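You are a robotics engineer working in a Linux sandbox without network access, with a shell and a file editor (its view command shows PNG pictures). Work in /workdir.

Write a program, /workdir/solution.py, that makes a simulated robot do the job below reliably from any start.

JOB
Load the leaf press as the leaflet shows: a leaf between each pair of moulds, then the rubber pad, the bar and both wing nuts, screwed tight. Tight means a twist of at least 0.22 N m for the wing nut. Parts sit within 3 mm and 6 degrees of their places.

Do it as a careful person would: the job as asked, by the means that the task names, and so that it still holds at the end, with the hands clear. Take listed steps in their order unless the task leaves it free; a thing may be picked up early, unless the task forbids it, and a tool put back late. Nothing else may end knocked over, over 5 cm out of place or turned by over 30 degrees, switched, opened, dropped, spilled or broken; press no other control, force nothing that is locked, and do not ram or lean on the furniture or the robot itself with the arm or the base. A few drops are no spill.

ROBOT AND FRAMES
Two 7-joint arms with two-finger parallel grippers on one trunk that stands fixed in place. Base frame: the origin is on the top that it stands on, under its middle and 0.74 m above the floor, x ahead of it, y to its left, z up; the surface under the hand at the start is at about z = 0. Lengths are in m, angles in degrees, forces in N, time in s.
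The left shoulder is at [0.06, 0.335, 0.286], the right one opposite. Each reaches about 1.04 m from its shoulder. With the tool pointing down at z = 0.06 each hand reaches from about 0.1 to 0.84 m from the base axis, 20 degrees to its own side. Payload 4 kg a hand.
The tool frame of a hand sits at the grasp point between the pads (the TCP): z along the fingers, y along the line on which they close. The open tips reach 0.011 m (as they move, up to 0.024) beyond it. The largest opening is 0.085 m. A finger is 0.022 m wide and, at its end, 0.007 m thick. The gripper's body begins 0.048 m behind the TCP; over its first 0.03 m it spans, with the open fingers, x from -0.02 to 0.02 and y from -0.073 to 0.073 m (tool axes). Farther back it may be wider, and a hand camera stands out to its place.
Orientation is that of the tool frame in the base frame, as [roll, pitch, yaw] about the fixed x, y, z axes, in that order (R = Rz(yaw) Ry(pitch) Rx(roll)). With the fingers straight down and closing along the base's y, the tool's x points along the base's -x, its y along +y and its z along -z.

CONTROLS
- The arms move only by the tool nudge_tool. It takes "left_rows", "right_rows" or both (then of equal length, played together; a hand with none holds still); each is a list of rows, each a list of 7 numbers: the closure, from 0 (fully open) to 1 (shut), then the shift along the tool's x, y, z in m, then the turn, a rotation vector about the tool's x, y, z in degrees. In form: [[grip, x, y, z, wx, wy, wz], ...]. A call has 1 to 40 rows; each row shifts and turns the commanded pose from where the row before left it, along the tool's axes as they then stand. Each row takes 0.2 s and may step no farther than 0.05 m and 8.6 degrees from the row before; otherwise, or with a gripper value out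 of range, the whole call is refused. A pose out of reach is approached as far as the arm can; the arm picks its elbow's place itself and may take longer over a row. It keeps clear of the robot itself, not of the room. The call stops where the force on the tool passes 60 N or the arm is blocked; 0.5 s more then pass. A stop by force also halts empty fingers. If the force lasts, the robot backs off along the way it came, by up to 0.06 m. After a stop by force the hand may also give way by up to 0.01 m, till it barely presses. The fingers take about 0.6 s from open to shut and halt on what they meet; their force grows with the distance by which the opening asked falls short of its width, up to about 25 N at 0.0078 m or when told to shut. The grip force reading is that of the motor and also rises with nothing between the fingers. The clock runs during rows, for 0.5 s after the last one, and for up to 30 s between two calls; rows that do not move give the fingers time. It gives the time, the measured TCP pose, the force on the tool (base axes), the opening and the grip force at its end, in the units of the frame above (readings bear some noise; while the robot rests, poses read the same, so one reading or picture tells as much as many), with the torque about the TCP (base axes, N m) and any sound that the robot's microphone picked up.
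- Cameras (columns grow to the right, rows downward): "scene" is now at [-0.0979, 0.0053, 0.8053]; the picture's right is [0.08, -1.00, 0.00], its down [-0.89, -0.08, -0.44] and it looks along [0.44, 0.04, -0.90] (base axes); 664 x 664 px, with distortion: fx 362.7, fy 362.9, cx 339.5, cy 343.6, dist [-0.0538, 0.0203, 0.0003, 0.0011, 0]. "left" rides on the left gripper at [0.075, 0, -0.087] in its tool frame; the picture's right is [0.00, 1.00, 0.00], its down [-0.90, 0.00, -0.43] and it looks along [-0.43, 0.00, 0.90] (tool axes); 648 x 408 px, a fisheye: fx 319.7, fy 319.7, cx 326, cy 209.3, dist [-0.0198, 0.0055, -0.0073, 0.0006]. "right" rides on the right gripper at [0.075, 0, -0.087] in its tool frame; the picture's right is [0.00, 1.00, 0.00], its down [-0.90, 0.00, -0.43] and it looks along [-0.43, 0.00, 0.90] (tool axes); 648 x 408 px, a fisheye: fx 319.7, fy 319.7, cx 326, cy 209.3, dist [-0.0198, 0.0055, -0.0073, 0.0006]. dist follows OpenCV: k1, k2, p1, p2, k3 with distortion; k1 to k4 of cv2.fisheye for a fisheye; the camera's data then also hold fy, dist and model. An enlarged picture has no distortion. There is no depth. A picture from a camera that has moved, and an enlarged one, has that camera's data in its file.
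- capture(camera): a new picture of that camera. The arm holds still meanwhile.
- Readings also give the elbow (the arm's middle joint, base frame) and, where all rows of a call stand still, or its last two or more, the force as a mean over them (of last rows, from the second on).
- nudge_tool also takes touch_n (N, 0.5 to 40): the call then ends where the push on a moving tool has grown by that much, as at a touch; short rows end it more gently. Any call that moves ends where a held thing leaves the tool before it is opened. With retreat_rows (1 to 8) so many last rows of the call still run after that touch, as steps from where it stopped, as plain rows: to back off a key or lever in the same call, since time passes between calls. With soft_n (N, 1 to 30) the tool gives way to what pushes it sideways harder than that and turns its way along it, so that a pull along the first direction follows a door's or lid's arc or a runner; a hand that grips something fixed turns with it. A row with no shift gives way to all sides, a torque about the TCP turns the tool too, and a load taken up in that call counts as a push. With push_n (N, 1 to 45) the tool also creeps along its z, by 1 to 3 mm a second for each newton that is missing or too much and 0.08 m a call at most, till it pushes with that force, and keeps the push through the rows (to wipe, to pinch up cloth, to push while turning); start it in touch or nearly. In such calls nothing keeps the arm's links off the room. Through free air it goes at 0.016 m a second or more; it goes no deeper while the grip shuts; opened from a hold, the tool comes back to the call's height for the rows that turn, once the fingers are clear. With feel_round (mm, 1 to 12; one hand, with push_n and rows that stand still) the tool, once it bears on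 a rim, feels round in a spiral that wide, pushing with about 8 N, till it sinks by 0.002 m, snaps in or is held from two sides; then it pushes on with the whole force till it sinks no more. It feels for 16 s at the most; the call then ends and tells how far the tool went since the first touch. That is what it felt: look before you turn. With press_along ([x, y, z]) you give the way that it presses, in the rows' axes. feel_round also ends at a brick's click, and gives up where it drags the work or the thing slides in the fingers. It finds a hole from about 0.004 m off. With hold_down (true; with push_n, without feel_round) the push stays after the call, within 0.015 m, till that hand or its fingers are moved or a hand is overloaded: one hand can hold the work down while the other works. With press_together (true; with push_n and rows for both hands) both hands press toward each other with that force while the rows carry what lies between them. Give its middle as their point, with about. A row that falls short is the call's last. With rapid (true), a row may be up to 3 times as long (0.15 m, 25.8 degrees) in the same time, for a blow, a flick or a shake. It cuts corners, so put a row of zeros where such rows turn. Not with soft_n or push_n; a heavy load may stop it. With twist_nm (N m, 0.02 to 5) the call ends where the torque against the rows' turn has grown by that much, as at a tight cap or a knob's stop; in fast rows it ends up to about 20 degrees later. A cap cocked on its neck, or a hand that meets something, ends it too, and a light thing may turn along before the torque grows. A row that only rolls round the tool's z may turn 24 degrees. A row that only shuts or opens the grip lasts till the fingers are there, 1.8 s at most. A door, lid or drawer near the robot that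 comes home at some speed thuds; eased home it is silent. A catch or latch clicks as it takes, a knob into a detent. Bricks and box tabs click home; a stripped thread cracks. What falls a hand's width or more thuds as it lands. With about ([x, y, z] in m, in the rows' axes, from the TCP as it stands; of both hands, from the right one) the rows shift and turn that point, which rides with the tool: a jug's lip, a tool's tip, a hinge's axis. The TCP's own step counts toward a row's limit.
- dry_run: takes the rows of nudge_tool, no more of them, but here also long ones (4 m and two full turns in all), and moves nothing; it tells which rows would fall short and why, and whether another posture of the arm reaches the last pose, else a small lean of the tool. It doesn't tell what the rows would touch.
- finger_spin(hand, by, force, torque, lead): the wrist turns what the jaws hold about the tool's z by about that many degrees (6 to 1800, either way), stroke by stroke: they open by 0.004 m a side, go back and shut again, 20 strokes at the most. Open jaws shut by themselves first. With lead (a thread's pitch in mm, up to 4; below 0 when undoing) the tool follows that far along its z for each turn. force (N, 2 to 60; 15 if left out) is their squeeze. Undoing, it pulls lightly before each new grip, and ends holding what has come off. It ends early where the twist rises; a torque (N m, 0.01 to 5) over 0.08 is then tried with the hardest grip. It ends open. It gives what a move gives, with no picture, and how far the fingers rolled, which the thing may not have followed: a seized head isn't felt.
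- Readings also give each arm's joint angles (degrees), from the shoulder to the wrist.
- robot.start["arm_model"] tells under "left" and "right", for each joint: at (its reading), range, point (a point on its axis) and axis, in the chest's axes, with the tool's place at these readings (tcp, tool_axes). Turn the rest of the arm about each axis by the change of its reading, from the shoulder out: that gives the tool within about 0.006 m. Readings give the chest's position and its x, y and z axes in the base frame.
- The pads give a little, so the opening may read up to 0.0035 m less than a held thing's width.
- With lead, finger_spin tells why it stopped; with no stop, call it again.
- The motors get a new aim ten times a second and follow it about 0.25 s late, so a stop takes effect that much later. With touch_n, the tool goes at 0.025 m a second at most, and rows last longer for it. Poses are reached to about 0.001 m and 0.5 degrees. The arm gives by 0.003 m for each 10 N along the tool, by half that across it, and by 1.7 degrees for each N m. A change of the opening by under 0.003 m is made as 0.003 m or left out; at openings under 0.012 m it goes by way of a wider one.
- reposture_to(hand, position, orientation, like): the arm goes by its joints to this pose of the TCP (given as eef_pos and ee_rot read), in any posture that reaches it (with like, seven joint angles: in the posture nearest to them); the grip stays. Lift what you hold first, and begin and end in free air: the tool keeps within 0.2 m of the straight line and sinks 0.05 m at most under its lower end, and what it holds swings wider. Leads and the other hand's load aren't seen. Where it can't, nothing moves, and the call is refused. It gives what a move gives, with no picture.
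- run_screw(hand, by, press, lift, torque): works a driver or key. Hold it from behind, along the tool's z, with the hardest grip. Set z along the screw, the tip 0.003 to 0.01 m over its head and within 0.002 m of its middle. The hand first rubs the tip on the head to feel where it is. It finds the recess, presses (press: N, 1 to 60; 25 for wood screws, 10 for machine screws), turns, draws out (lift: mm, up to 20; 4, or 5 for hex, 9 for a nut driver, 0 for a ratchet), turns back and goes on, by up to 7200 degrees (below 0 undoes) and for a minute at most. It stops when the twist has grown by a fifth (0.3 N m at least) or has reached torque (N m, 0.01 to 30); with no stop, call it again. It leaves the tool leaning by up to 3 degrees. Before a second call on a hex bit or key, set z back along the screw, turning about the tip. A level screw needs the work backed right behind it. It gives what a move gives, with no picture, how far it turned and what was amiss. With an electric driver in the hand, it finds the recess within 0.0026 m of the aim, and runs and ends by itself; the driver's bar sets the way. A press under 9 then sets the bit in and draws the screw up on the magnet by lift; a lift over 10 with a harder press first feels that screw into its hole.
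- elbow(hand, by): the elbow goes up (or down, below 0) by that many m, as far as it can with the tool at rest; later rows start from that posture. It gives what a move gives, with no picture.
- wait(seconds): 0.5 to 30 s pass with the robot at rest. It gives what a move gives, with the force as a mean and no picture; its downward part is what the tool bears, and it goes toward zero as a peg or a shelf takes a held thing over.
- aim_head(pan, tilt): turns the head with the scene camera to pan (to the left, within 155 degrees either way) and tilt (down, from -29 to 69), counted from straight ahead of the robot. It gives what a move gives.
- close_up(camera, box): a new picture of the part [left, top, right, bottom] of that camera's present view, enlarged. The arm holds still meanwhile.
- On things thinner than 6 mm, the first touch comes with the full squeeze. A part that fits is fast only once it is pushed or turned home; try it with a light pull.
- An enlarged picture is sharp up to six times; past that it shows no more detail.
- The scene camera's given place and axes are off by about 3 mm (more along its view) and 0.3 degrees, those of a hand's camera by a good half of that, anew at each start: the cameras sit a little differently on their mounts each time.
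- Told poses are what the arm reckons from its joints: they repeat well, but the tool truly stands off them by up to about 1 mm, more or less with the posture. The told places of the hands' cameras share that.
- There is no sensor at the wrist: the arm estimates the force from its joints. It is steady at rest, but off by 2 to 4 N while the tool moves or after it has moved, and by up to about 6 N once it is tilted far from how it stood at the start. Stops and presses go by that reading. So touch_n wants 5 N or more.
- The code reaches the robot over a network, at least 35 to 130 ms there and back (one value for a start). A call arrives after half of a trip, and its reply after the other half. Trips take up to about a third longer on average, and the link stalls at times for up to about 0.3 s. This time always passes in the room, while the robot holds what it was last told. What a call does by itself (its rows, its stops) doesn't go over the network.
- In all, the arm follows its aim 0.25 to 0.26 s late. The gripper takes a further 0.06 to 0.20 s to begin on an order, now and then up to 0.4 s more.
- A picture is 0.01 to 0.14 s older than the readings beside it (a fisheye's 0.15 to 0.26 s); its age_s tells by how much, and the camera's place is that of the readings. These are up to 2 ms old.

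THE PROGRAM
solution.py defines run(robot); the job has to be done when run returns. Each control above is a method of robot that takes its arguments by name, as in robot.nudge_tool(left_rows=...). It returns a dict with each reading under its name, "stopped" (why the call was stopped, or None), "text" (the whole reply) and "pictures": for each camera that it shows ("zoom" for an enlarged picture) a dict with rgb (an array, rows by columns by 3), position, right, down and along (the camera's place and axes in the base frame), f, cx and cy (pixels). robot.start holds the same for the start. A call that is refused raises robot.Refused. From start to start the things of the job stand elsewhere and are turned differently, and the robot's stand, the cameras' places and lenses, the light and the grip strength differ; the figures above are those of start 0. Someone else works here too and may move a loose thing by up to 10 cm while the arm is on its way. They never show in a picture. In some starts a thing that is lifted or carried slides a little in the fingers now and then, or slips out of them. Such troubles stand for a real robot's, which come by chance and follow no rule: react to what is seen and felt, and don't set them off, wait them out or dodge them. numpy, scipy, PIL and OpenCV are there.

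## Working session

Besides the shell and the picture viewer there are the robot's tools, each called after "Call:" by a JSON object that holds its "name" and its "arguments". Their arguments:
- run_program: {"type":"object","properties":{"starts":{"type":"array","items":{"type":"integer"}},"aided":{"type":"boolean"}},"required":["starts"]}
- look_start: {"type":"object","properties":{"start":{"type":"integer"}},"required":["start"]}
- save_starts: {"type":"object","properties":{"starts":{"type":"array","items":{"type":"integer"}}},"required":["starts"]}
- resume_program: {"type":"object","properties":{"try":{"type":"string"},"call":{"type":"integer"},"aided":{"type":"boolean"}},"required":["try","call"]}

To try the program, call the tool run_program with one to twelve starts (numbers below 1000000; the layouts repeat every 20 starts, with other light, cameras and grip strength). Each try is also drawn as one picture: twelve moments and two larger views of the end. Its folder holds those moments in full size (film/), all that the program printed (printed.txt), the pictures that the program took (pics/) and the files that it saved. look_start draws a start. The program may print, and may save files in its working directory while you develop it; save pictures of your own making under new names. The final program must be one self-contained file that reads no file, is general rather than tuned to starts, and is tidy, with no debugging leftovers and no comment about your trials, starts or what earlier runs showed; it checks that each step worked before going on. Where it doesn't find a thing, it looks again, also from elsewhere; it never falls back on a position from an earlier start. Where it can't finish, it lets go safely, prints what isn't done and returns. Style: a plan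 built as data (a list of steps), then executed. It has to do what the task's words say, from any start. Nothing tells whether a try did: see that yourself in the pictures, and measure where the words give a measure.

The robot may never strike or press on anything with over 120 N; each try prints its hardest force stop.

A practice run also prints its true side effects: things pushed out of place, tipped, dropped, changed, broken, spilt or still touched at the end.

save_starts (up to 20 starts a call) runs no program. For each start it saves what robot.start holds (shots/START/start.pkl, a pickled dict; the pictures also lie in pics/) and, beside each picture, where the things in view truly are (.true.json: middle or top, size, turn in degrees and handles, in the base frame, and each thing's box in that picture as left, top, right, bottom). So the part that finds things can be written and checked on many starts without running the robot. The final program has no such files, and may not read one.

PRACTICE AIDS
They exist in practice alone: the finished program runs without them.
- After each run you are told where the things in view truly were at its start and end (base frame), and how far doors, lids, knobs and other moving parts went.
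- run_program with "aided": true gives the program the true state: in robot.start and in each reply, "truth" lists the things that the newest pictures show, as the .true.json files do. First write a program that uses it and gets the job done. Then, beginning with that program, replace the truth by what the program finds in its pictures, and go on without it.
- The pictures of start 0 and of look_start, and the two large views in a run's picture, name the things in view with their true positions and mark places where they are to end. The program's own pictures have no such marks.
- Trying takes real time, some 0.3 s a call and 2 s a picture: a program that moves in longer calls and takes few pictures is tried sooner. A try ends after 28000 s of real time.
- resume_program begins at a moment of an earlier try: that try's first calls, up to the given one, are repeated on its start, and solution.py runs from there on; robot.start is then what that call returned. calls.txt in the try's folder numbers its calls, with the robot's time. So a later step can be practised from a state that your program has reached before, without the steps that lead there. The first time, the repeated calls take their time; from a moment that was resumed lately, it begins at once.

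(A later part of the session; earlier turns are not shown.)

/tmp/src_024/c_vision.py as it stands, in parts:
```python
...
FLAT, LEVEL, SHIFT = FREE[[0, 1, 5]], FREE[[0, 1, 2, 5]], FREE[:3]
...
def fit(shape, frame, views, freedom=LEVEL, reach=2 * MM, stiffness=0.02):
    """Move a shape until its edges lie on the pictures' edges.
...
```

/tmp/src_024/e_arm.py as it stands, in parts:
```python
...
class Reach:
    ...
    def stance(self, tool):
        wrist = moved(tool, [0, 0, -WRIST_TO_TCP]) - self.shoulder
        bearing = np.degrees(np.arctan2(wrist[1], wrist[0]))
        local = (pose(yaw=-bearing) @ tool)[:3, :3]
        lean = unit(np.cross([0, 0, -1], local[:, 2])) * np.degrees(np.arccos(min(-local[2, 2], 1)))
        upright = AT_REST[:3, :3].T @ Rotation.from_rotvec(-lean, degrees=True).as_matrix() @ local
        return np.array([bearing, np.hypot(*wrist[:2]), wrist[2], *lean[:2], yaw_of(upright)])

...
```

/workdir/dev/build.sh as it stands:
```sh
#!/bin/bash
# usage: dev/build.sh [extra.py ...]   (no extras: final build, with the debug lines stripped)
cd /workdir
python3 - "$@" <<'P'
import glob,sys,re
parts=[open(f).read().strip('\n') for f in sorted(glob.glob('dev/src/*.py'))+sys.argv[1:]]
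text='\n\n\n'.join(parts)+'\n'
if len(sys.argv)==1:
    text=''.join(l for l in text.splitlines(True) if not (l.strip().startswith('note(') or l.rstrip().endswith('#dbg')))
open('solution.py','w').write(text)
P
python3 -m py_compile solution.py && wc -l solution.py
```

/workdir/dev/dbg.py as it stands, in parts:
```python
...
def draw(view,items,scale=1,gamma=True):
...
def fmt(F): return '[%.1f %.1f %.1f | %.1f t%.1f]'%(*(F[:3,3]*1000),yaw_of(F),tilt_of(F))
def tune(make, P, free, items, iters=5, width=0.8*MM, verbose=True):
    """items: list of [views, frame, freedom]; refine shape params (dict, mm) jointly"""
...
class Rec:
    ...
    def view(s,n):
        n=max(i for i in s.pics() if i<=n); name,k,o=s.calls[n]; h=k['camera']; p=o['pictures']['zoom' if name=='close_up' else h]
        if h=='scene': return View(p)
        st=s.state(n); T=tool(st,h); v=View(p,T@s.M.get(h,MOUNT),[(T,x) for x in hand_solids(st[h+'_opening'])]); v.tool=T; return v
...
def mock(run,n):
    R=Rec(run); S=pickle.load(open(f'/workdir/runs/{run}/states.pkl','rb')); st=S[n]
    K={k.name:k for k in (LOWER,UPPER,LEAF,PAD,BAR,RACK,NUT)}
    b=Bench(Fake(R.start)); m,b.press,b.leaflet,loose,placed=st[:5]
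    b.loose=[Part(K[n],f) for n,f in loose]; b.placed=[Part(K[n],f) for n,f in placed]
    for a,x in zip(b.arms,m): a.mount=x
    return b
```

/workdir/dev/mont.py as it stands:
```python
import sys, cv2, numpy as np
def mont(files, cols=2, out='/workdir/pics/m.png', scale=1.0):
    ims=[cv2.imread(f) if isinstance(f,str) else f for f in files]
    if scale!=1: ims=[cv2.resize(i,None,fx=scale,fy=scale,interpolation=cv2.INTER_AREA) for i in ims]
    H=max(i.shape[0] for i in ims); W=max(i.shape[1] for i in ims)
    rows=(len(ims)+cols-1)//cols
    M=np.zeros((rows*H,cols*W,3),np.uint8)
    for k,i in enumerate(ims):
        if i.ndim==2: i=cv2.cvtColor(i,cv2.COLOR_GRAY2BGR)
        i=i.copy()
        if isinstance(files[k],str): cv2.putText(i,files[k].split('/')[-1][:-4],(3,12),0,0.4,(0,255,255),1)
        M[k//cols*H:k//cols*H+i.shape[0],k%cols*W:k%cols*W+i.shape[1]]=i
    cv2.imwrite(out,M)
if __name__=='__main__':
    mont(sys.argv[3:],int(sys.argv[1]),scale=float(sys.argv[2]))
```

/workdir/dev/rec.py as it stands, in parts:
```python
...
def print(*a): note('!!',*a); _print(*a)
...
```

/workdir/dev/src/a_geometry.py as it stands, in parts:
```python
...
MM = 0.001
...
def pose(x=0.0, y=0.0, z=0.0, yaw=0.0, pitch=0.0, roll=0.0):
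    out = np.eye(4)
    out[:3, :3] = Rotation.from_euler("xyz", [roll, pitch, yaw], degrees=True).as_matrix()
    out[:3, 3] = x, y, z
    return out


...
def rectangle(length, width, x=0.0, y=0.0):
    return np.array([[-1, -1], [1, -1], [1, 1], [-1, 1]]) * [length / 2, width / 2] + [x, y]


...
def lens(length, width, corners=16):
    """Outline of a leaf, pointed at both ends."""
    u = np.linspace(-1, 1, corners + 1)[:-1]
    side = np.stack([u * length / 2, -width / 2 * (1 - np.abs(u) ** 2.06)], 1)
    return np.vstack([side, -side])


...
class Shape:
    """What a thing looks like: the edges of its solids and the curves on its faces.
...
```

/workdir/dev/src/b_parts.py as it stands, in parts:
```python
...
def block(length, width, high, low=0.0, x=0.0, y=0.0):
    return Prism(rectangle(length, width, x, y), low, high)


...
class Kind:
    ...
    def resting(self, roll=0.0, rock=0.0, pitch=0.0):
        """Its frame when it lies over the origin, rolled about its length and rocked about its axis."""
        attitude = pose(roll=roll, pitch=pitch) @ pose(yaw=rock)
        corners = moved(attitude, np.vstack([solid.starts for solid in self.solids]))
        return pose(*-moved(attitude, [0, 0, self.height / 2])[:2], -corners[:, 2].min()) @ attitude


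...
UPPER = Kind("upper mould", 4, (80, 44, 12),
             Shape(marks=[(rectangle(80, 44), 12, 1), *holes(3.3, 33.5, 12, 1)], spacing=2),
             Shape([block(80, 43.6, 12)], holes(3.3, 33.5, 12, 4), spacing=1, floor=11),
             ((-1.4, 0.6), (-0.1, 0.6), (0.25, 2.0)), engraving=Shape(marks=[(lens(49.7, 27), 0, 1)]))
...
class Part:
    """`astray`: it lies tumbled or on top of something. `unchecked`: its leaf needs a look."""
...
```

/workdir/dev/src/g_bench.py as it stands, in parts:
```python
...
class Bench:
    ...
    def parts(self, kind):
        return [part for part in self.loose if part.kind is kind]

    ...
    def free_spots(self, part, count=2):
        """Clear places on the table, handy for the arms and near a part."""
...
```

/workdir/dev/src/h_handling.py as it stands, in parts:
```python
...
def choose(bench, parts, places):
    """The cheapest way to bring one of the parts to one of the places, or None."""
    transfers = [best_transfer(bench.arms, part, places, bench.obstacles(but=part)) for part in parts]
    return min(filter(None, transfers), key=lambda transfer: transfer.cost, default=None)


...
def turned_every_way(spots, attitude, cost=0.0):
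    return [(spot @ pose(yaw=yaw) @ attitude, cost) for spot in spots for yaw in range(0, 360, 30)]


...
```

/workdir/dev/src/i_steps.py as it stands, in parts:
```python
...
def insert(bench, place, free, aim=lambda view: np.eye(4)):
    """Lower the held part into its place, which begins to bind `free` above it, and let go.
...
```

```bash
cd /workdir && cat dev/src/i_steps.py dev/src/j_plan.py; cat dev/x13.py dev/resume.py dev/rec.py dev/dbg.py
```

```text
# ---------------------------------------------------------------- loading the press

def insert(bench, place, free, aim=lambda view: np.eye(4)):
    """Lower the held part into its place, which begins to bind `free` above it, and let go.

    `aim` corrects the place by a view of it. Returns the corrected place.
    """
    hold = bench.hold
    for _ in range(3):
        target = aim(present(bench, place, free + 0.04)) @ place
        goal = hold.tool_for(target)
        if hold.arm.move(raised(goal, free + 4 * MM), pace=5 * MM, touch_n=10):
            bench.lost = hold.part
            raise Trouble(f"the {hold.kind.name} did not get down to its place")
        hold.arm.steer(raised(goal, free + 3 * MM))
        if lower(hold.arm, goal):
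            hold.check()
            let_go(bench)
            return target
        hold.arm.rise(0.03)
    bench.lost = hold.part
    raise Trouble(f"the {hold.kind.name} does not go into its place")


def confirm(bench, kind, place, views, freedom=FREE, highest=2.7 * MM, farthest=2.6 * MM):
    """Check by eye that a part sits in its place, looking closer if in doubt, and record it."""
    outline = np.c_[rectangle(kind.length, kind.width), np.zeros(4)]
    frame, support = best_fit(kind.shape, around(place, 1.5 * MM, 4 * MM), views, freedom)
    if support < 0.6:
        ends = moved(place, [[end * kind.length / 3, 0, kind.height] for end in (1, -1)])
        views = [bench.look_at(end, 0.18, 0.08) for end in ends]
        frame, support = best_fit(kind.shape, around(place, 1.5 * MM, 4 * MM), views, freedom)
    error = inverse(place) @ frame
    corner = moved(error, outline)[:, 2].max()
    note("  placed", fmt(error), "corner %.1f" % (corner / MM), "%.2f" % support)
    if support < 0.5 or gap_between(place, frame) > farthest or abs(yaw_of(error)) > 5 or corner > highest:
        bench.lost = Part(kind, place)
        raise Trouble(f"the {kind.name} does not sit in its place")
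    return bench.record(kind, pose(*frame[:2, 3], place[2, 3], yaw_of(frame)))


def aim_at(mould):
    """A function that tells from a view how far a lower mould stands from where it is expected."""
    def aim(view):
        frame, support = fit(LOWER.shape, mould.frame, [view], FLAT, 2.5 * MM)
        note("  mould", fmt(inverse(mould.frame) @ frame), "%.2f" % support)
        return frame @ inverse(mould.frame) if support > 0.6 else np.eye(4)
    return aim


def seat_lower_mould(bench, seat):
    hold, place = fetch(bench, bench.search(LOWER), either_way(bench.press @ pose(y=seat, z=PLATE_TOP)))
    insert(bench, place, 4 * MM)
    return confirm(bench, LOWER, place, [hold.arm.look(place[:3, 3], 0.075)])


def leaf_on(mould, view):
    """The frames of a mould's pocket and of the leaf that lies on the mould, or None for that."""
    pocket = raised(aim_at(mould)(view) @ mould.frame, POCKET_FLOOR - PLATE_TOP)
    found = [frame for _, frame in find_parts(LEAF, view, pocket, 0.035, rest=0.0)]
    frame, support = best_fit(LEAF.shape, found + around(pocket, 3 * MM), [view.greens()], FLAT)
    note("  leaf", fmt(inverse(pocket) @ frame), "%.2f" % support)
    return pocket, frame if support > 0.55 else None


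def centre_leaf(bench, mould, view):
    """See how the leaf lies on a mould and slide it into the pocket; returns its frame."""
    for _ in range(4):
        pocket, frame = leaf_on(mould, view)
        if frame is None:
            raise Trouble("the leaf is not on its mould")
        turn = wrapped(yaw_of(frame) - yaw_of(pocket), 180)
        if gap_between(pocket, frame) < 1.7 * MM and abs(turn) < 3.5:
            mould.unchecked = False
            return frame
        view = drag(bench, Part(LEAF, frame), pose(*pocket[:3, 3], yaw=yaw_of(frame) - turn)).look(mould.middle, 0.06)
    raise Trouble("the leaf does not stay in its pocket")


def lay_leaf(bench, seat):
    """The fingers reach under the leaf, so it is let go just over the mould.

    Next to a stud the hand rolls away from it, and aims uphill of the pocket.
    """
    mould = bench.placed_at(LOWER, bench.press @ pose(y=seat))
    if mould.unchecked:
        view = bench.look_at(mould.middle, 0.18, 0.06)
        if leaf_on(mould, view)[1] is not None:
            return bench.record(LEAF, centre_leaf(bench, mould, view))
    places = [(frame @ pose(y=roll * 0.1 * MM, z=(18.5 + 0.28 * abs(roll)) * MM, roll=roll), abs(roll) / 10)
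              for frame, _ in either_way(mould.frame) for roll in (0, 4, -4, 7, -7)]
    hold, place = fetch(bench, bench.search(LEAF), places)
    mould.unchecked = True
    arm, correction = hold.arm, aim_at(mould)(present(bench, place, 0.04))
    goal = hold.tool_for(correction @ place)
    arm.move(raised(goal, 0.006), pace=0.015)
    if not arm.move(goal, pace=1.5 * MM, touch_n=6):
        arm.steer(goal)
    note("  lowered", (arm.tool - goal)[:3, 3] / MM, arm.reading("ft_force"))
    hold.check()
    let_go(bench)
    return bench.record(LEAF, centre_leaf(bench, mould, arm.look(mould.middle, 0.06)))


def cap_with_upper_mould(bench, seat):
    mould = bench.placed_at(LOWER, bench.press @ pose(y=seat))
    if mould.unchecked:
        centre_leaf(bench, mould, bench.look_at(mould.middle, 0.18, 0.06))
    hold, place = fetch(bench, bench.search(UPPER), either_way(raised(mould.frame, LOWER.height)))
    place = insert(bench, place, 8 * MM, aim_at(mould))
    return confirm(bench, UPPER, place, [hold.arm.look(place[:3, 3], 0.075)], highest=4.5 * MM)


def thread_strip(bench, kind, height):
    """Lay the pad or the bar over both studs, with the other hand watching one end."""
    hold, place = fetch(bench, bench.search(kind), either_way(bench.press @ pose(z=height, yaw=90)))
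    arm, helper = hold.arm, bench.other(hold.arm)
    over = raised(place, STUD_TOP - height)
    stud = moved(bench.press, [0, helper.outward * STUD_Y[0], STUD_TOP])
    bench.travel(arm, raised(hold.tool_for(over), 0.015))
    bench.travel(helper, pose(0.02, helper.outward * 0.1, 0.05) @ pose(*stud, yaw=180) @ DOWN, alone=False)

    def watch():
        arm.settle()
        hold.measure(arm.look(), helper.look(stud - [0, 0, 0.01], 0.07))
        return moved(hold.part.frame, [[y, 0, 0] for y in STUD_Y])[:, 2].max()

    for attempt in range(4):
        watch()
        start = hold.tool_for(over)
        arm.steer(raised(start, 3 * MM), span=STUD_Y[0])
        wiggle = np.tile(circle((1 + 0.5 * attempt) * MM, corners=6), (3, 1))
        depths = np.linspace(1, 6, len(wiggle)) * MM
        arm.move(*[pose(*shift, -depth) @ start for shift, depth in zip(wiggle, depths)], raised(start, -0.01),
                 pace=3 * MM, touch_n=15)
        if watch() < STUD_TOP - 4.5 * MM:
            break
        arm.rise(0.025)
    else:
        raise Trouble(f"the {kind.name} does not go over both studs")
    goal = raised(arm.tool, height - hold.part.frame[2, 3])
    if not any(lower(arm, goal, force) for force in (14, 18, 24)):
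        raise Trouble(f"the {kind.name} sticks on the studs")
    let_go(bench)
    views = arm.look(), helper.look(stud - [0, 0, 0.03], 0.07)
    bench.park(helper)
    return confirm(bench, kind, place, views, LEVEL, 4.5 * MM, 4 * MM)


# ---------------------------------------------------------------- the wing nuts

def stand_up(bench, nut):
    """Set a fallen nut down upright, or so nearly that it rights itself."""
    if nut.rocked and tip_onto_wings(bench, nut).rocked:
        raise Trouble("the wing nut does not lie evenly")
    spots = bench.free_spots(nut)
    places = [place for tilt in (0, 15, 28) for place in turned_every_way(spots, NUT.resting(tilt), tilt / 20)]
    nut = inspect(bench, put_down(bench, fetch(bench, [nut], places)[1]))
    if nut.fallen:
        raise Trouble("the wing nut does not stay standing")
    return nut


def set_nut(bench, stud):
    place = bench.press @ pose(y=stud, z=THREAD_START)
    nut = inspect(bench, min(bench.search(NUT), key=lambda part: part.fallen))
    if gap_between(nut.frame, place) < 3 * MM and not nut.fallen:
        bench.loose.remove(nut)
        return bench.record(NUT, pose(*nut.frame[:2, 3], THREAD_START, yaw_of(nut.frame)))
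    if nut.fallen:
        nut = stand_up(bench, nut)
    _, place = fetch(bench, [nut], turned_every_way([place], np.eye(4)))
    return bench.record(NUT, insert(bench, place, STUD_TOP - THREAD_START))


class Winder:
    """A hand that turns a nut on its stud by half turns, taking a fresh grip for each."""
    OPEN, SHUT = 0.05, 0.005
    TIGHT = 0.5  # N m: over twice the twist asked for, as the reading is noisy
    PRIED = HUB_WIDTH + 3 * MM  # about that twist also forces the shut fingers this far apart

    def __init__(self, bench, stud):
        self.bench, self.idle_torques = bench, []
        self.nut = bench.placed_at(NUT, bench.press @ pose(y=stud))
        self.axis = bench.press @ pose(y=stud, z=NUT_SEAT + 5.5 * MM + tip_reach(HUB_WIDTH)) @ DOWN
        self.arm = arm = min(bench.arms, key=lambda arm: crossing(arm, self.axis[:3, 3])
                             + strain(arm, self.at(0, arm), bench.obstacles(but=self.nut), self.OPEN))
        arm.closure = 1 - self.OPEN / WIDEST
        bench.travel(arm, raised(self.at(self.twist), 0.045))
        self.sight()
        self.axis[:2, 3] = self.nut.frame[:2, 3]
        arm.steer(raised(self.at(self.twist), 0.03))
        arm.move(self.at(self.twist), pace=0.004, touch_n=10)
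        if arm.tool[2, 3] - self.axis[2, 3] > 2.5 * MM:
            raise Trouble("the fingers met something on the way to the wing nut")

    def at(self, twist, arm=None):
        reach = (arm or self.arm).reach
        return reach.tool([*reach.stance(self.axis)[:5], twist])

    @property
    def twist(self):
        """The wrist's twist at which the fingers meet the flats of the hub."""
        return wrapped(self.arm.reach.stance(self.nut.frame @ pose(yaw=HUB_TURN) @ DOWN)[5] + 45, 180) - 45

    def sight(self, freedom=FLAT):
        starts = [self.nut.frame @ pose(yaw=yaw) for yaw in sorted(range(-84, 96, 12), key=abs)]
        frame, support = best_fit(NUT.shape, starts, [self.arm.look(self.nut.middle, 0.04)], freedom)
        note("  nut on stud", fmt(frame), fmt(inverse(self.nut.frame) @ frame), "%.2f" % support)
        if support < 0.5 or gap_between(frame, self.axis) > 3 * MM:
            self.bench.placed.remove(self.nut)
            self.bench.lost = self.nut
            raise Trouble("the wing nut is not on its stud")
        self.nut.frame = frame

    def grip(self):
        """Go back with open fingers and take hold of the hub; returns how far the wrist can turn."""
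        arm, twist = self.arm, self.twist
        arm.set_opening(self.OPEN)
        if arm.play(arm.roll(twist - arm.reach.stance(arm.tool)[5])):
            raise Trouble("the fingers caught on the wing nut")
        arm.steer(self.at(twist))
        self.idle_torques.append(arm.reading("torque")[2])
        arm.set_opening(self.SHUT)
        if not HUB_WIDTH - 3 * MM < arm.opening < HUB_WIDTH + 9 * MM:
            raise Trouble("the fingers do not close on the nut's hub")
        return 90 - twist

    def turn(self, angle, pace=12, **options):
        """Turn clockwise, following the thread down; tells whether the nut resists hard."""
        arm, before = self.arm, self.arm.reach.stance(self.arm.tool)[5]
        stopped = arm.play(arm.roll(angle, pace, THREAD_PITCH * angle / 360), **options)
        turned = arm.reach.stance(arm.tool)[5] - before
        note("  turned %.0f" % turned, bool(stopped), fmt(arm.tool), arm.reading("ft_force"), "%.2f" % (arm.reading("torque")[2] - np.median(self.idle_torques)), arm.opening)
        height = max(self.nut.frame[2, 3] - THREAD_PITCH * turned / 360, NUT_SEAT)
        self.nut.frame = pose(*self.axis[:2, 3], height, yaw_of(arm.tool @ DOWN) - HUB_TURN)
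        return bool(stopped) or self.loaded

    @property
    def loaded(self):
        twist = self.arm.reading("torque")[2] - np.median(self.idle_torques)
        return twist > self.TIGHT or self.arm.opening > self.PRIED

    def withstands(self):
        """Lean on the nut a degree or so at a time; tells whether it bears the twist at rest."""
        for _ in range(8):
            if self.loaded:
                self.arm.settle()
                if self.loaded:
                    return True
            self.turn(1.3)
        return False

    def leave(self):
        self.arm.set_opening(self.OPEN)
        self.arm.rise(0.045)


def run_nut_down(bench, stud):
    """Catch the thread and run the nut down to just over the bar, so that the bar stays level."""
    winder = Winder(bench, stud)
    while winder.nut.frame[2, 3] > NUT_SEAT + 2 * MM:
        catching = winder.nut.frame[2, 3] > THREAD_START - THREAD_PITCH
        if winder.turn(winder.grip(), **({"push_n": 5} if catching else {"twist_nm": winder.TIGHT})):
            break
    caught = winder.arm.move(raised(winder.arm.tool, 6 * MM), pace=MM, touch_n=8)
    winder.leave()
    if not caught:
        winder.nut.frame[2, 3] = THREAD_START
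        raise Trouble("the wing nut does not run on the thread")
    return winder.nut


def tighten_nut(bench, stud):
    """Turn until the nut withstands the twist, and again from a fresh grip."""
    winder, proofs = Winder(bench, stud), 0
    for _ in range(20):
        angle = winder.grip() - 20
        count = int(angle / 40) + 1
        resists = any(winder.turn(angle / count, 8, twist_nm=winder.TIGHT) for _ in range(count))
        proofs = proofs + 1 if resists and winder.withstands() else 0
        if proofs == 2:
            break
    else:
        raise Trouble("the wing nut does not come tight")
    winder.leave()
    winder.sight(LEVEL)
    if winder.nut.frame[2, 3] > NUT_SEAT + 3.5 * MM:
        raise Trouble("the wing nut has stuck above the bar")
    return winder.nut
# ---------------------------------------------------------------- the plan

@dataclass(frozen=True)
class Step:
    """Its action returns the part that it has put in place, if any."""
    name: str
    action: object
    arguments: tuple = ()


SEATS = list(enumerate(SEAT_Y, 1))
STUD_SIDES = list(zip(("left", "right"), STUD_Y))
PLAN = [
    Step("look over the bench", Bench.get_ready),
    *[Step(f"seat lower mould {n}", seat_lower_mould, (y,)) for n, y in SEATS],
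    *[Step(f"lay leaf {n}", lay_leaf, (y,)) for n, y in SEATS],
    *[Step(f"put on upper mould {n}", cap_with_upper_mould, (y,)) for n, y in SEATS],
    Step("put on the rubber pad", thread_strip, (PAD, PAD_SEAT)),
    Step("put on the bar", thread_strip, (BAR, BAR_SEAT)),
    *[Step(f"{verb} the {side} wing nut", action, (y,)) for side, y in STUD_SIDES
      for verb, action in (("put on", set_nut), ("run down", run_nut_down))],
    *[Step(f"tighten the {side} wing nut", tighten_nut, (y,)) for side, y in STUD_SIDES],
    Step("make sure that the left wing nut is still tight", tighten_nut, STUD_Y[:1]),
]
ATTEMPTS = 6


def pending(bench, results):
    """The steps that are not done, or whose part has since left its place."""
    return [step for step in PLAN if step not in results or results[step] not in (None, *bench.placed)]


def execute(bench, results, failures):
    """Work through the plan, taking stock anew after any trouble."""
    attempts, troubled = Counter(), False
    while steps := pending(bench, results):
        step = steps[0]
        if attempts[step] == ATTEMPTS:
            break
        try:
            if troubled:
                recover(bench)
            else:
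                note(step.name)
                results[step] = step.action(bench, *step.arguments)
                save(bench)  #dbg
            troubled = False
        except failures as trouble:
            print(f"{step.name}: {trouble}")
            attempts[step] += 1
            troubled = True


def run(robot):
    bench, results, failures = Bench(robot), {}, (Trouble, robot.Refused)
    execute(bench, results, failures)
    for _ in range(3):
        try:
            clear_hands(bench)
            break
        except failures as trouble:
            print(f"clearing the hands: {trouble}")
    undone = [step.name for step in pending(bench, results)]
    print("Not done: " + "; ".join(undone) if undone else "The press is loaded and both wing nuts are tight.")
def flip_over(bench,part):
    for roll in (90,165 if part.kind is LOWER else 180):
        part.astray=True
        t=choose(bench,[part],turned_every_way(bench.free_spots(part),part.kind.resting(roll)))
        take(bench,t); part=put_down(bench,t.place)
    return part
def run(robot):
    bench=resumed(robot,'024_start49',state_of('024_start49',220))
    part=inspect(bench,bench.parts(UPPER)[0])
    bench.lost=flip_over(bench,part); note('FLIPPED',fmt(bench.lost.frame))
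    bench.look_at(bench.lost.middle,0.17,0.06)
    recover(bench)
    note('NOW',*[fmt(p.frame) for p in bench.parts(UPPER)])
def resumed(robot,first,state):
    old=pickle.load(open(f'/workdir/runs/{first}/rec.pkl','rb')); new=dict(robot.start); new.pop('pictures',None)
    robot.start={**old,**new}
    bench=Bench(robot); m,bench.press,bench.leaflet,loose,placed=state[:5]
    for a,x in zip(bench.arms,m): a.mount=x; a.closure=float(np.clip(1-a.opening/WIDEST,0,1))
    bench.loose=[Part(KINDS[n],f) for n,f in loose]; bench.placed=[Part(KINDS[n],f) for n,f in placed]
    return bench
def run_from(robot,first,state,name,last=None,troubled=False):
    bench=resumed(robot,first,state); names=[s.name for s in PLAN]; failures=(Trouble,robot.Refused)
    if last: del PLAN[names.index(last)+1:]
    results={}
    for step in PLAN[:names.index(name)]:
        kind={seat_lower_mould:LOWER,lay_leaf:LEAF,cap_with_upper_mould:UPPER,set_nut:NUT,run_nut_down:NUT,tighten_nut:NUT}.get(step.action)
        results[step]=bench.placed_at(kind,bench.press@pose(y=step.arguments[0])) if kind else None
    execute(bench,results,failures); clear_hands(bench); print('left:',len(pending(bench,results)))
def state_of(run,n): return pickle.load(open(f'/workdir/runs/{run}/states.pkl','rb'))[n]
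import pickle, traceback
np.set_printoptions(precision=2,suppress=True,linewidth=170)
def fmt(F): return '[%.1f %.1f %.1f | %.1f t%.1f]'%(*(F[:3,3]*1000),yaw_of(F),tilt_of(F))
KINDS={k.name:k for k in (LOWER,UPPER,LEAF,PAD,BAR,RACK,NUT)}
STATES={}
def save(bench):
    STATES[REC[0].n]=([a.mount for a in bench.arms],bench.press,bench.leaflet,[(p.kind.name,p.frame.copy()) for p in bench.loose],[(p.kind.name,p.frame.copy()) for p in bench.placed],[a.closure for a in bench.arms])
    pickle.dump(STATES,open('states.pkl','wb'))
class Recorder:
    def __init__(s,robot):
        s.robot=robot; s.start=robot.start; s.Refused=robot.Refused; s.n=0; s.f=open('rec.pkl','wb'); s.dump(dict(robot.start))
    def dump(s,o): pickle.dump(o,s.f); s.f.flush()
    def __getattr__(s,name):
        def call(**k):
            s.n+=1
            try: o=getattr(s.robot,name)(**k)
            except s.Refused as e: s.dump((name,k,str(e))); raise
            s.dump((name,k,dict(o)))
            for l in o['text'].split('\n'):
                if 'sound' in l or 'heard' in l: note('  SOUND',l)
            return o
        return call
_print=print; REC=[None]
def note(*a):
    with open('log.txt','a') as f: _print('%3d'%(REC[0].n if REC[0] else 0),*a,file=f)
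def print(*a): note('!!',*a); _print(*a)
_run=run
def run(robot):
    REC[0]=Recorder(robot)
    try: _run(REC[0])
    except Exception: note(traceback.format_exc()); _print(traceback.format_exc()[-300:])
import sys,pickle,glob,json,time
sys.path.insert(0,'/workdir/dev')
from mont import mont
for _f in sorted(glob.glob('/workdir/dev/src/*.py')): exec(compile(open(_f).read(),_f,'exec'))
np.set_printoptions(precision=2,suppress=True,linewidth=170)
STARTS=[0,1,2,3,5,7,9,10,15,17,18,19]
def data(s): return pickle.load(open(f'/workdir/runs/005_start{s}/data.pkl','rb'))
def start(s): return pickle.load(open(f'/workdir/shots/{s}/start.pkl','rb'))
def loadpic(f):
    f=f.replace('.png','').replace('.json',''); d=json.load(open(f+'.json')); d['rgb']=np.ascontiguousarray(cv2.imread(f+'.png')[...,::-1]); return d
def tool(st,h):
    r=st[h+'_ee_rot']; return pose(*st[h+'_eef_pos'],yaw=r[2],pitch=r[1],roll=r[0])
def draw(view,items,scale=1,gamma=True):
    im=view.rgb[...,::-1]
    if gamma: im=255*(im/255)**(np.log(0.55)/np.log(np.clip(np.median(im)/255,0.05,0.9)))
    im=cv2.resize(np.ascontiguousarray(im).astype(np.uint8),None,fx=scale,fy=scale,interpolation=cv2.INTER_CUBIC)
    for shape,frame in items:
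        p,t,w=shape.outline(frame,view.eye,view.hidden_by)
        if len(p)==0: continue
        for u in (view.project(moved(frame,p))+0.5)*scale-0.5:
            x,y=int(round(u[0])),int(round(u[1]))
            if 0<=x<im.shape[1] and 0<=y<im.shape[0]: im[y,x]=(255,0,255) 
    return im
def note(*a): print(*a)
def save(b): pass
def fmt(F): return '[%.1f %.1f %.1f | %.1f t%.1f]'%(*(F[:3,3]*1000),yaw_of(F),tilt_of(F))
def tune(make, P, free, items, iters=5, width=0.8*MM, verbose=True):
    """items: list of [views, frame, freedom]; refine shape params (dict, mm) jointly"""
    P=dict(P)
    for it in range(iters):
        S=make(**P); D=[]
        for k in free:
            for e in (0.002,-0.002):
                S2=make(**{**P,k:P[k]+e})
                if len(S2.points)==len(S.points): break
            D.append((S2.points-S.points)/e)
        A=np.eye(len(free))*1e-3; b=np.zeros(len(free)); ss=n=0
        for item in items:
            views,F,fr=item
            F,sup=fit(S,F,views,fr,reach=width*1.5); item[1]=F
            Js,Ks,E,W=[],[],[],[]
            for v in views:
                p,t,w=S.outline(F,v.eye,v.hidden_by)
                from scipy.spatial import cKDTree
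                idx=cKDTree(np.c_[S.points,S.tangents*1e-3]).query(np.c_[p,t*1e-3])[1]
                px,ac,off,cl,sh,sc=edge_offsets(v,moved(F,p),t@F[:3,:3].T,width)
                Js.append(np.einsum('knj,nj->nk',[v.project(moved(nudged(F,1e-5*k),p))-px for k in fr],ac)/1e-5)
                Ks.append(np.einsum('knj,nj->nk',[v.project(moved(F,p+0.01*d[idx]))-px for d in D],ac)/0.01)
                E.append(off); W.append(w*sh*cl/(1+(off/max(0.5*width*sc,0.7))**2))
            J,K,E,W=np.vstack(Js),np.vstack(Ks),np.hstack(E),np.sqrt(np.hstack(W))
            J=J*W[:,None];K=K*W[:,None];E=E*W
            Kp=K-J@np.linalg.lstsq(J,K,rcond=None)[0]
            A+=Kp.T@Kp; b+=Kp.T@E; ss+=E@E; n+=W@W
        st=np.linalg.solve(A,b)
        for k,d in zip(free,st): P[k]+=float(np.clip(d,-1,1))
        if verbose and it in (0,iters-1): print('rms px %.3f'%np.sqrt(ss/n),{k:round(P[k],2) for k in free})
    return P
def hand_views(s, tags):
    D=data(s); M={}
    for l in D['log']:
        if l['tag']=='fingers':
            T=tool(l['st'],l['hand']); F,sup=fit(PADS,T,[View(l['pic'],T@MOUNT)],SHIFT,reach=5*MM,stiffness=0.001)
            F,sup=fit(PADS,F,[View(l['pic'],T@MOUNT)],SHIFT); assert sup>0.8,(s,sup)
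            M[l['hand']]=inverse(F)@T@MOUNT
    out=[]
    for l in D['log']:
        if l['tag'] in tags:
            if l['hand']=='scene': out.append((View(l['pic']),None,l))
            else:
                T=tool(l['st'],l['hand']); out.append((View(l['pic'],T@M[l['hand']]),T,l))
    return out,D['truth']
def nearest(truth,name,p):
    return min((t for t in truth if t['name']==name),key=lambda t:np.hypot(*(np.array(t['centre'][:2])-p[:2])))
def log(run): return pickle.load(open(f'/workdir/runs/{run}/log.pkl','rb'))
def lview(l): return View(l['pic'],l['frame'],[] if l['tool'] is None else [(l['tool'],s) for s in hand_solids(l['opening'])])
NAME={LOWER:'lower mould',UPPER:'upper mould',LEAF:'leaf blank',PAD:'rubber pad',BAR:'press bar',NUT:'wing nut'}
def things(s):
    out=[]
    for c in ('scene','left','right'):
        for t in json.load(open(f'/workdir/shots/{s}/pics/000_{c}.true.json'))['things']:
            if not any(t['centre']==o['centre'] for o in out): out.append(t)
    return out
def true_parts(T):
    P=[]
    for k,n in NAME.items():
        for t in T:
            if t['name']==n:
                F=pose(*t['centre'][:2],k.rest,yaw=t['yaw']+(90 if k.count==4 else 0))
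                P.append(Part(k,F@NUT_RESTS[1] if t['tilt']>45 else F))
    L=[p.frame for p in P if p.kind is LEAF]
    if L: P.append(Part(RACK,pose(*np.mean([F[:2,3] for F in L],0),yaw=yaw_of(L[0])+90)))
    return P
class Rec:
    def __init__(s,run):
        s.calls=[]; f=open(f'/workdir/runs/{run}/rec.pkl','rb')
        try:
            while True: s.calls.append(pickle.load(f))
        except EOFError: pass
        s.start=s.calls[0]; s.M={}
        for i,c in enumerate(s.calls[1:],1):
            if c[0]=='close_up' and c[1]['box']==[166,200,486,400] and c[1]['camera'] not in s.M:
                v=View(c[2]['pictures']['zoom'],MOUNT); p,_=fit(PADS,np.eye(4),[v],SHIFT,reach=5*MM,stiffness=0.001); p,_=fit(PADS,p,[v],SHIFT); s.M[c[1]['camera']]=inverse(p)@MOUNT
    def state(s,n):
        st=dict(s.start)
        for c in s.calls[1:n+1]:
            if isinstance(c[2],dict): st.update(c[2])
        return st
    def pics(s): return [i for i,c in enumerate(s.calls) if i and c[0] in('capture','close_up')]
    def tool(s,n,h): return tool(s.state(n),h)
    def view(s,n):
        n=max(i for i in s.pics() if i<=n); name,k,o=s.calls[n]; h=k['camera']; p=o['pictures']['zoom' if name=='close_up' else h]
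        if h=='scene': return View(p)
        st=s.state(n); T=tool(st,h); v=View(p,T@s.M.get(h,MOUNT),[(T,x) for x in hand_solids(st[h+'_opening'])]); v.tool=T; return v
class Fake:
    def __init__(s,start): s.start=start
def mock(run,n):
    R=Rec(run); S=pickle.load(open(f'/workdir/runs/{run}/states.pkl','rb')); st=S[n]
    K={k.name:k for k in (LOWER,UPPER,LEAF,PAD,BAR,RACK,NUT)}
    b=Bench(Fake(R.start)); m,b.press,b.leaflet,loose,placed=st[:5]
    b.loose=[Part(K[n],f) for n,f in loose]; b.placed=[Part(K[n],f) for n,f in placed]
    for a,x in zip(b.arms,m): a.mount=x
    return b
```

```bash
cd /workdir && cat dev/ed.py && sed -i 's/np.arccos(min(-local\[2, 2\], 1))/np.arccos(np.clip(-local[2, 2], -1, 1))/' dev/src/e_arm.py && grep -n "arccos" dev/src/e_arm.py && cat > /tmp/t3.py <<'E'
exec(open('/workdir/dev/dbg.py').read())
b=mock('024_start49',220)
for part in b.parts(UPPER):
    part.astray=True
    t0=time.time()
    t=choose(b,[part],turned_every_way(b.free_spots(part),part.kind.resting(90)))
    print(fmt(part.frame), t and (t.arm.side,fmt(t.place),t.cost), time.time()-t0)
    if t:
        p2=Part(UPPER,t.place,astray=True); b.loose.remove(part); b.loose.append(p2)
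        t2=choose(b,[p2],turned_every_way(b.free_spots(p2),part.kind.resting(180)))
        print('   ',t2 and (t2.arm.side,fmt(t2.place),t2.cost))
        b.loose.remove(p2); b.loose.insert(0,part)
    part.astray=False
E
python3 /tmp/t3.py
```

```text
def edit(p,*pairs):
    p='/workdir/dev/src/'+p; s=open(p).read()
    for a,b in pairs:
        if isinstance(a,tuple):
            i=s.index(a[0]); a=s[i:s.index(a[1],i) if a[1] else None]
        assert a in s,a
        s=s.replace(a,b)
    open(p,'w').write(s)
38:        lean = unit(np.cross([0, 0, -1], local[:, 2])) * np.degrees(np.arccos(np.clip(-local[2, 2], -1, 1)))
52:        elbow = np.arccos(np.clip((span ** 2 - UPPER_ARM ** 2 - FOREARM ** 2) / (2 * UPPER_ARM * FOREARM), -1, 1))
[152.6 -165.7 0.0 | 177.0 t0.0] None 0.9390697479248047
[384.6 -304.6 0.0 | 164.7 t0.0] ('right', '[387.0 -395.2 22.0 | 150.0 t90.0]', np.float64(3.0531151375773558)) 0.9187002182006836
    ('right', '[390.0 -420.0 12.0 | 0.0 t180.0]', np.float64(3.2981390988714594))
[391.3 -229.7 0.0 | 7.7 t0.0] ('right', '[390.0 -444.0 22.0 | 0.0 t90.0]', np.float64(2.780701863060041)) 0.9508135318756104
    ('right', '[390.0 -450.0 12.0 | 0.0 t180.0]', np.float64(3.725701407226131))
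[275.1 -275.6 0.0 | 117.4 t0.0] None 1.0654613971710205
```

```bash
cd /workdir && sed -i 's/bench.parts(UPPER)\[0\]/bench.parts(UPPER)[1]/' dev/x13.py && dev/build.sh dev/resume.py dev/x13.py dev/rec.py
```

```text
1980 solution.py
```

Call:
{"name": "resume_program", "arguments": {"try": "024_start49", "call": 220}}

```text
start 49: the program ran to its end; ended at 485 s after 89 calls; force stops 0; side effects: none; picture: runs/028_start49/film.png
truly, at the start (base frame, m): lower mould middle [0.254, 0.264, 0.011], turned -82.0 degrees; leaf blank middle [0.483, 0.368, 0.019], turned -90.0 degrees; upper mould middle [0.151, -0.163, 0.006], turned -93.0 degrees; lower mould middle [0.265, 0.393, 0.011], turned -89.0 degrees; leaf blank middle [0.483, 0.312, 0.019], turned -90.0 degrees; upper mould middle [0.274, -0.272, 0.006], turned -152.0 degrees; lower mould middle [0.374, 0.266, 0.011], turned -105.0 degrees; leaf blank middle [0.483, 0.256, 0.019], turned -90.0 degrees; upper mould middle [0.39, -0.226, 0.006], turned -82.0 degrees; lower mould middle [0.383, 0.346, 0.011], turned -88.0 degrees; leaf blank middle [0.483, 0.2, 0.019], turned -90.0 degrees; upper mould middle [0.383, -0.3, 0.006], turned -105.0 degrees; rubber pad middle [0.189, 0.054, 0.005], turned -68.0 degrees; press bar middle [0.449, -0.017, 0.008], turned -91.0 degrees; wing nut middle [0.583, -0.212, 0.012], turned 9.0 degrees; wing nut middle [0.56, -0.329, 0.012], turned -20.0 degrees
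truly, at the end (base frame, m): lower mould middle [0.338, -0.009, 0.027], turned 90.0 degrees; leaf blank middle [0.339, 0.122, 0.029], turned -91.0 degrees; upper mould middle [0.151, -0.163, 0.006], turned -93.0 degrees; lower mould middle [0.337, 0.058, 0.027], turned 90.0 degrees; leaf blank middle [0.338, 0.057, 0.029], turned -90.0 degrees; upper mould middle [0.274, -0.272, 0.006], turned -152.0 degrees; lower mould middle [0.338, 0.123, 0.027], turned 89.0 degrees; leaf blank middle [0.338, -0.074, 0.029], turned -90.0 degrees; upper mould middle [0.39, -0.226, 0.006], turned -82.0 degrees; lower mould middle [0.338, -0.076, 0.027], turned -90.0 degrees; leaf blank middle [0.337, -0.009, 0.029], turned 90.0 degrees; upper mould middle [0.39, -0.42, 0.006], turned -90.0 degrees; rubber pad middle [0.189, 0.054, 0.005], turned -68.0 degrees; press bar middle [0.449, -0.017, 0.008], turned -91.0 degrees; wing nut middle [0.583, -0.212, 0.012], turned 9.0 degrees; wing nut middle [0.56, -0.329, 0.012], turned -20.0 degrees
^^^^^^^^^^^^^^^
  File "solution.py", line 1387, in take
    sight(bench, part, look(), ())
    ~~~~~^^^^^^^^^^^^^^^^^^^^^^^^^
  File "solution.py", line 1356, in sight
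    raise Trouble(f"the {part.kind.name} is no longer where it was")
<run_path>.Trouble: the upper mould is no longer where it was
```

```bash
cd /workdir && cat runs/028_start49/log.txt; cat dev/v.py; python3 dev/v.py 028_start49 4 0.6
```

```text
 10   sighted [2.0 -5.2 0.0 | 0.8 t0.0] 0.95
 10   right grip 80 lean 30 cost 3.1 [384.0 -299.0 0.0 | 165.5 t0.0]
 13   sighted [-0.4 0.5 0.0 | -0.6 t0.0] 0.89
 22   sighted [0.0 -0.8 0.0 | 0.5 t0.0] 0.88
 32   put down [-1.13  0.34 -2.07]
 35   right grip 80 lean 45 cost 3.3 [387.0 -395.2 22.0 | 150.0 t90.0]
 38   sighted [0.9 0.0 0.2 | 0.0 t0.0] 0.95
 43   sighted [0.7 0.0 -0.8 | -0.0 t2.7] 0.81
 52   put down [0.22 0.2  1.34]
 55 FLIPPED [390.0 -420.0 12.0 | 0.0 t180.0]
 72   speck [ 556.08 -326.94   10.  ] [562.5 -334.0 0.0 | 160.0 t0.0] 0.81
 73   speck [ 574.25 -209.96   10.  ] [585.2 -217.2 0.0 | 8.6 t0.0] 0.86
 73   upper mould [390.6 -418.6 0.0 | -0.0 t0.0] [152.5 -165.7 0.0 | 176.9 t0.0] [391.3 -229.7 0.0 | 7.7 t0.0] [275.1 -275.6 0.0 | 117.4 t0.0]
 73   rack [483.3 285.1 0.0 | 90.1 t0.0]
 73   rubber pad [190.6 51.9 0.0 | 111.5 t0.0]
 73   bar [452.4 -18.8 0.0 | 89.2 t0.0]
 73   wing nut [562.5 -334.0 0.0 | 160.0 t0.0] [585.2 -217.2 0.0 | 8.6 t0.0]
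 79   hunted [390.6 -419.5 13.0 | 0.0 t178.2] floor 0.0 0.85
 79   right grip 80 lean 43 cost 12.2 [390.6 -419.5 13.0 | 0.0 t178.2]
 82   sighted [-1.1 1.1 0.0 | 0.5 t0.0] 0.79
 89   sighted [-1.1 2.5 0.1 | 0.5 t0.0] 0.60
 89 Traceback (most recent call last):
  File "solution.py", line 1979, in run
    try: _run(REC[0])
         ~~~~^^^^^^^^
  File "solution.py", line 1946, in run
    recover(bench)
    ~~~~~~~^^^^^^^
  File "solution.py", line 1555, in recover
    retrieve(bench)
    ~~~~~~~~^^^^^^^
  File "solution.py", line 1544, in retrieve
    take(bench, transfer)
    ~~~~^^^^^^^^^^^^^^^^^
  File "solution.py", line 1387, in take
    sight(bench, part, look(), ())
    ~~~~~^^^^^^^^^^^^^^^^^^^^^^^^^
  File "solution.py", line 1356, in sight
    raise Trouble(f"the {part.kind.name} is no longer where it was")
<run_path>.Trouble: the upper mould is no longer where it was

exec(open('/workdir/dev/dbg.py').read())
R=Rec(sys.argv[1]); P=R.pics(); print(P)
sel=[int(a) for a in sys.argv[4:]] or P
mont([draw(R.view(n),[]) for n in sel],int(sys.argv[2]),scale=float(sys.argv[3]))
[10, 13, 22, 38, 43, 58, 67, 68, 69, 70, 71, 72, 73, 76, 79, 82, 89]
```

View /workdir/pics/m.png

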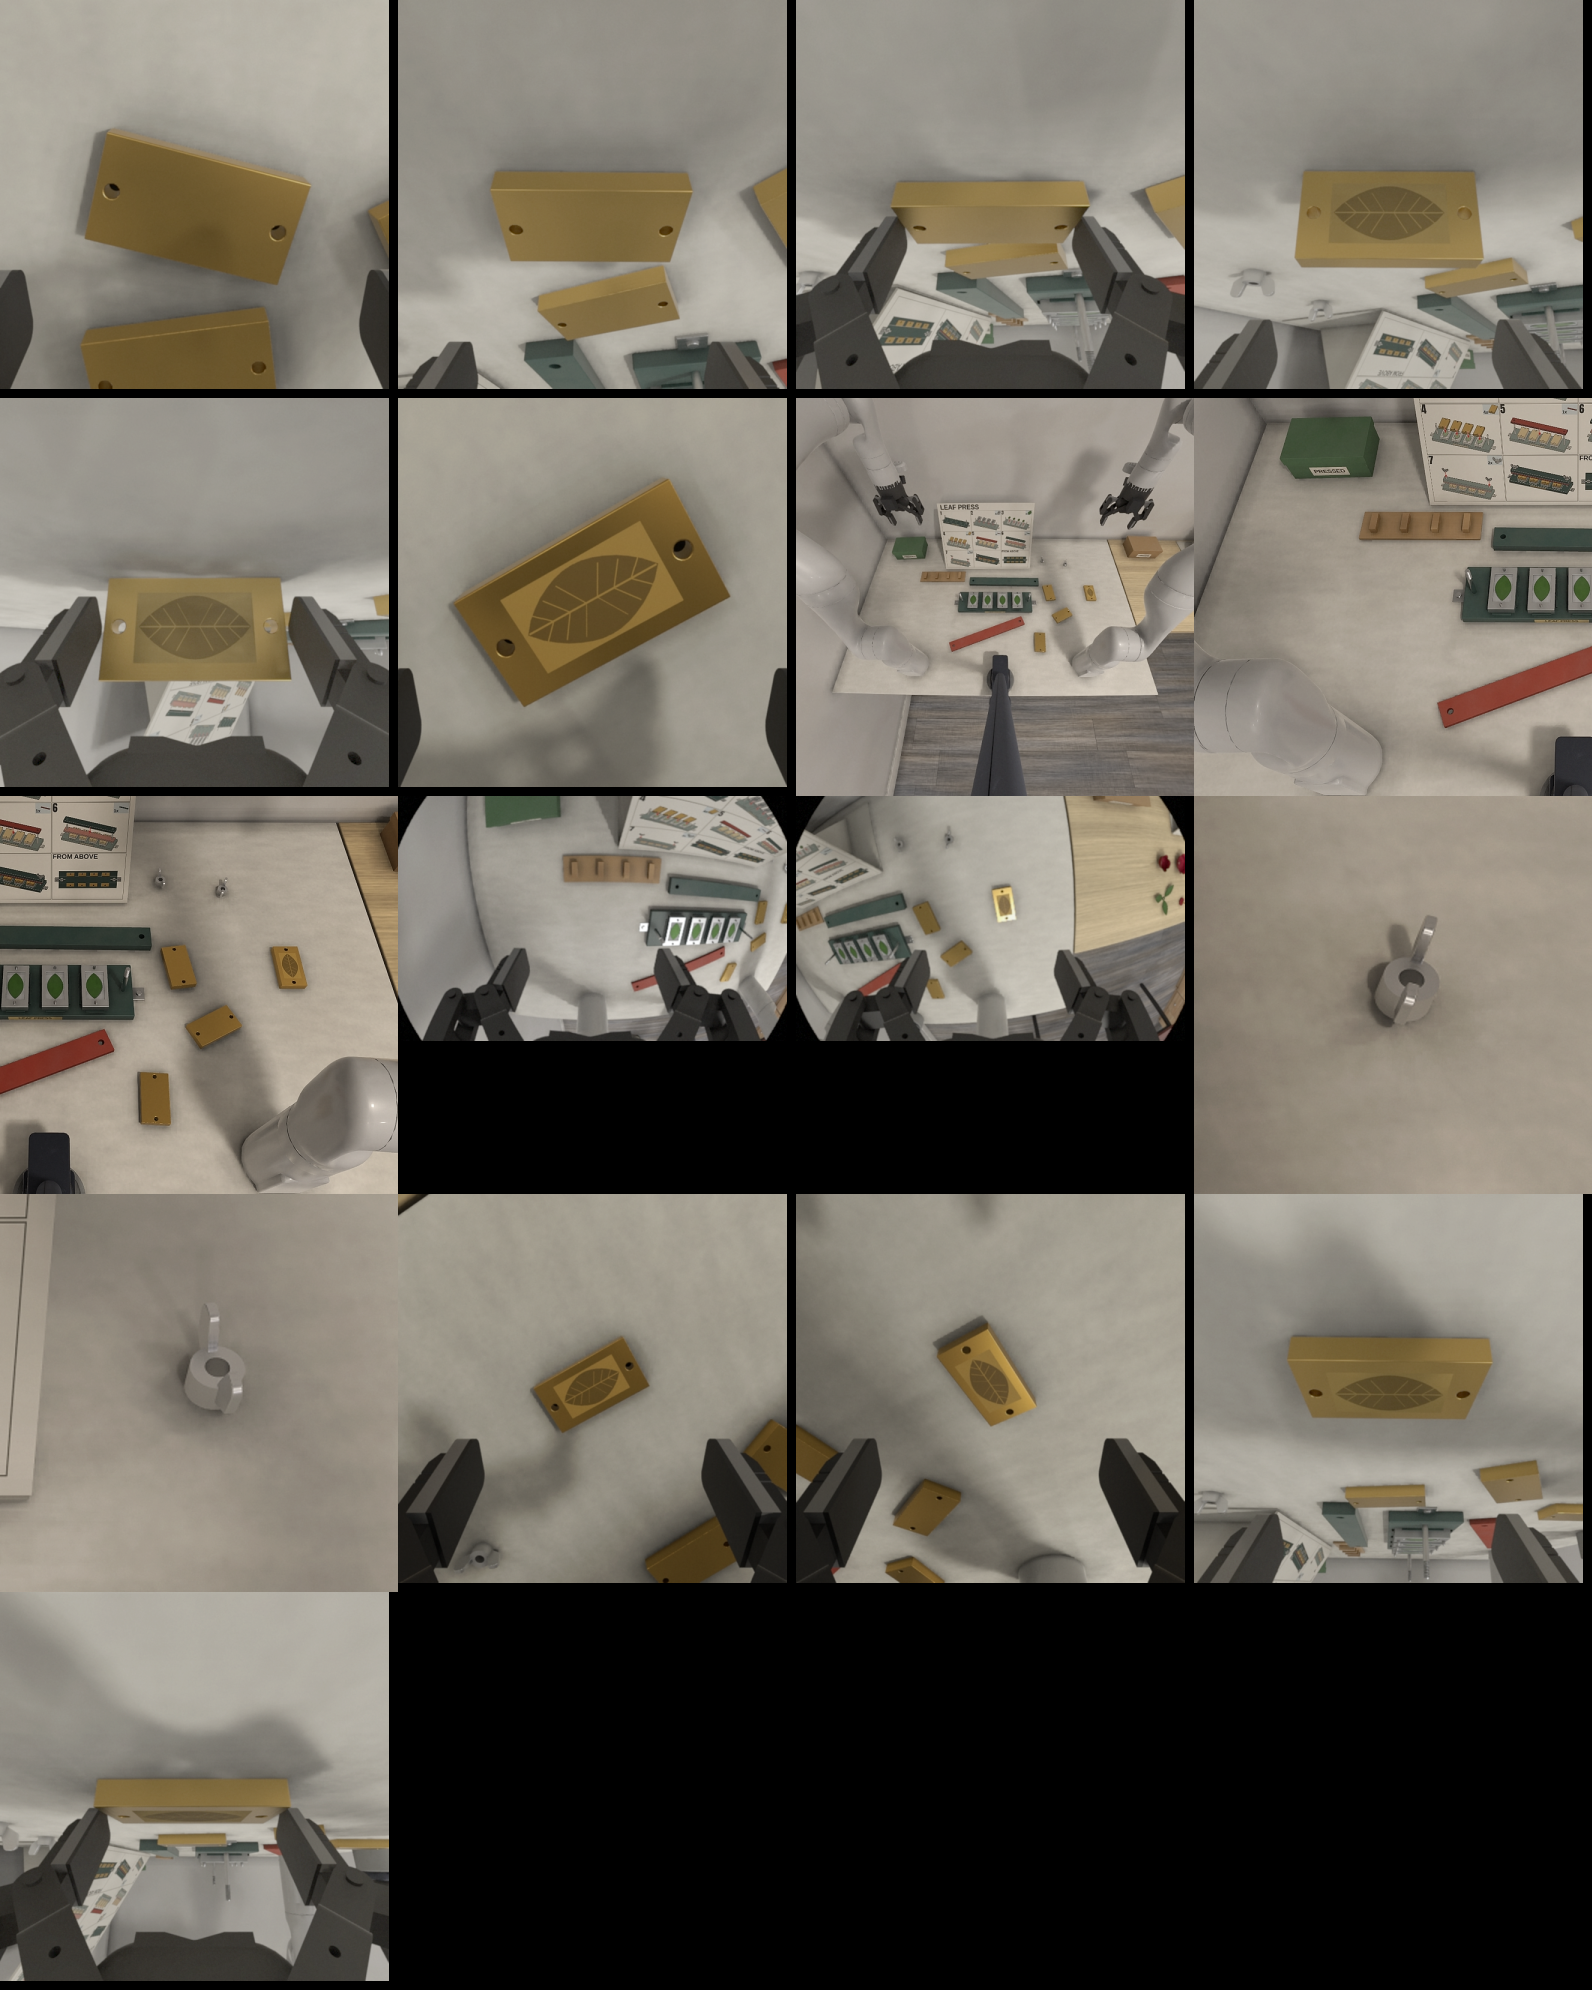

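```bash
cd /workdir && cat > /tmp/t4.py <<'E'
exec(open('/workdir/dev/dbg.py').read())
R=Rec('028_start49'); b=mock('024_start49',220); R.M={'left':b.arms[0].mount,'right':b.arms[1].mount}
V=[R.view(n) for n in (58,76,79)]
F=pose(0.3906,-0.4195,0.012,roll=180)
F,s=fit(UPPER.body,F,V,FLAT,3*MM); print(fmt(F),s)
def make(L,W,l,w,z1,z2): return Shape([block(80,43.6,12)],[(rectangle(L,W),z1,1),(lens(l,w),z2,1)],spacing=1)
P=tune(make,dict(L=52,W=30,l=49,w=27,z1=-0.01,z2=-0.01),['L','W','l','w'],[[V,F,LEVEL]],iters=6)
S=make(**P)
mont([draw(v,[(S,F)]) for v in V],3,scale=1)
E
python3 /tmp/t4.py
```

```text
[390.8 -419.1 12.0 | 0.4 t180.0] 0.7080862907015953
rms px 0.691 {'L': 52.03, 'W': 30.03, 'l': 49.47, 'w': 26.91}
rms px 0.678 {'L': 52.05, 'W': 30.05, 'l': 49.57, 'w': 26.9}
```

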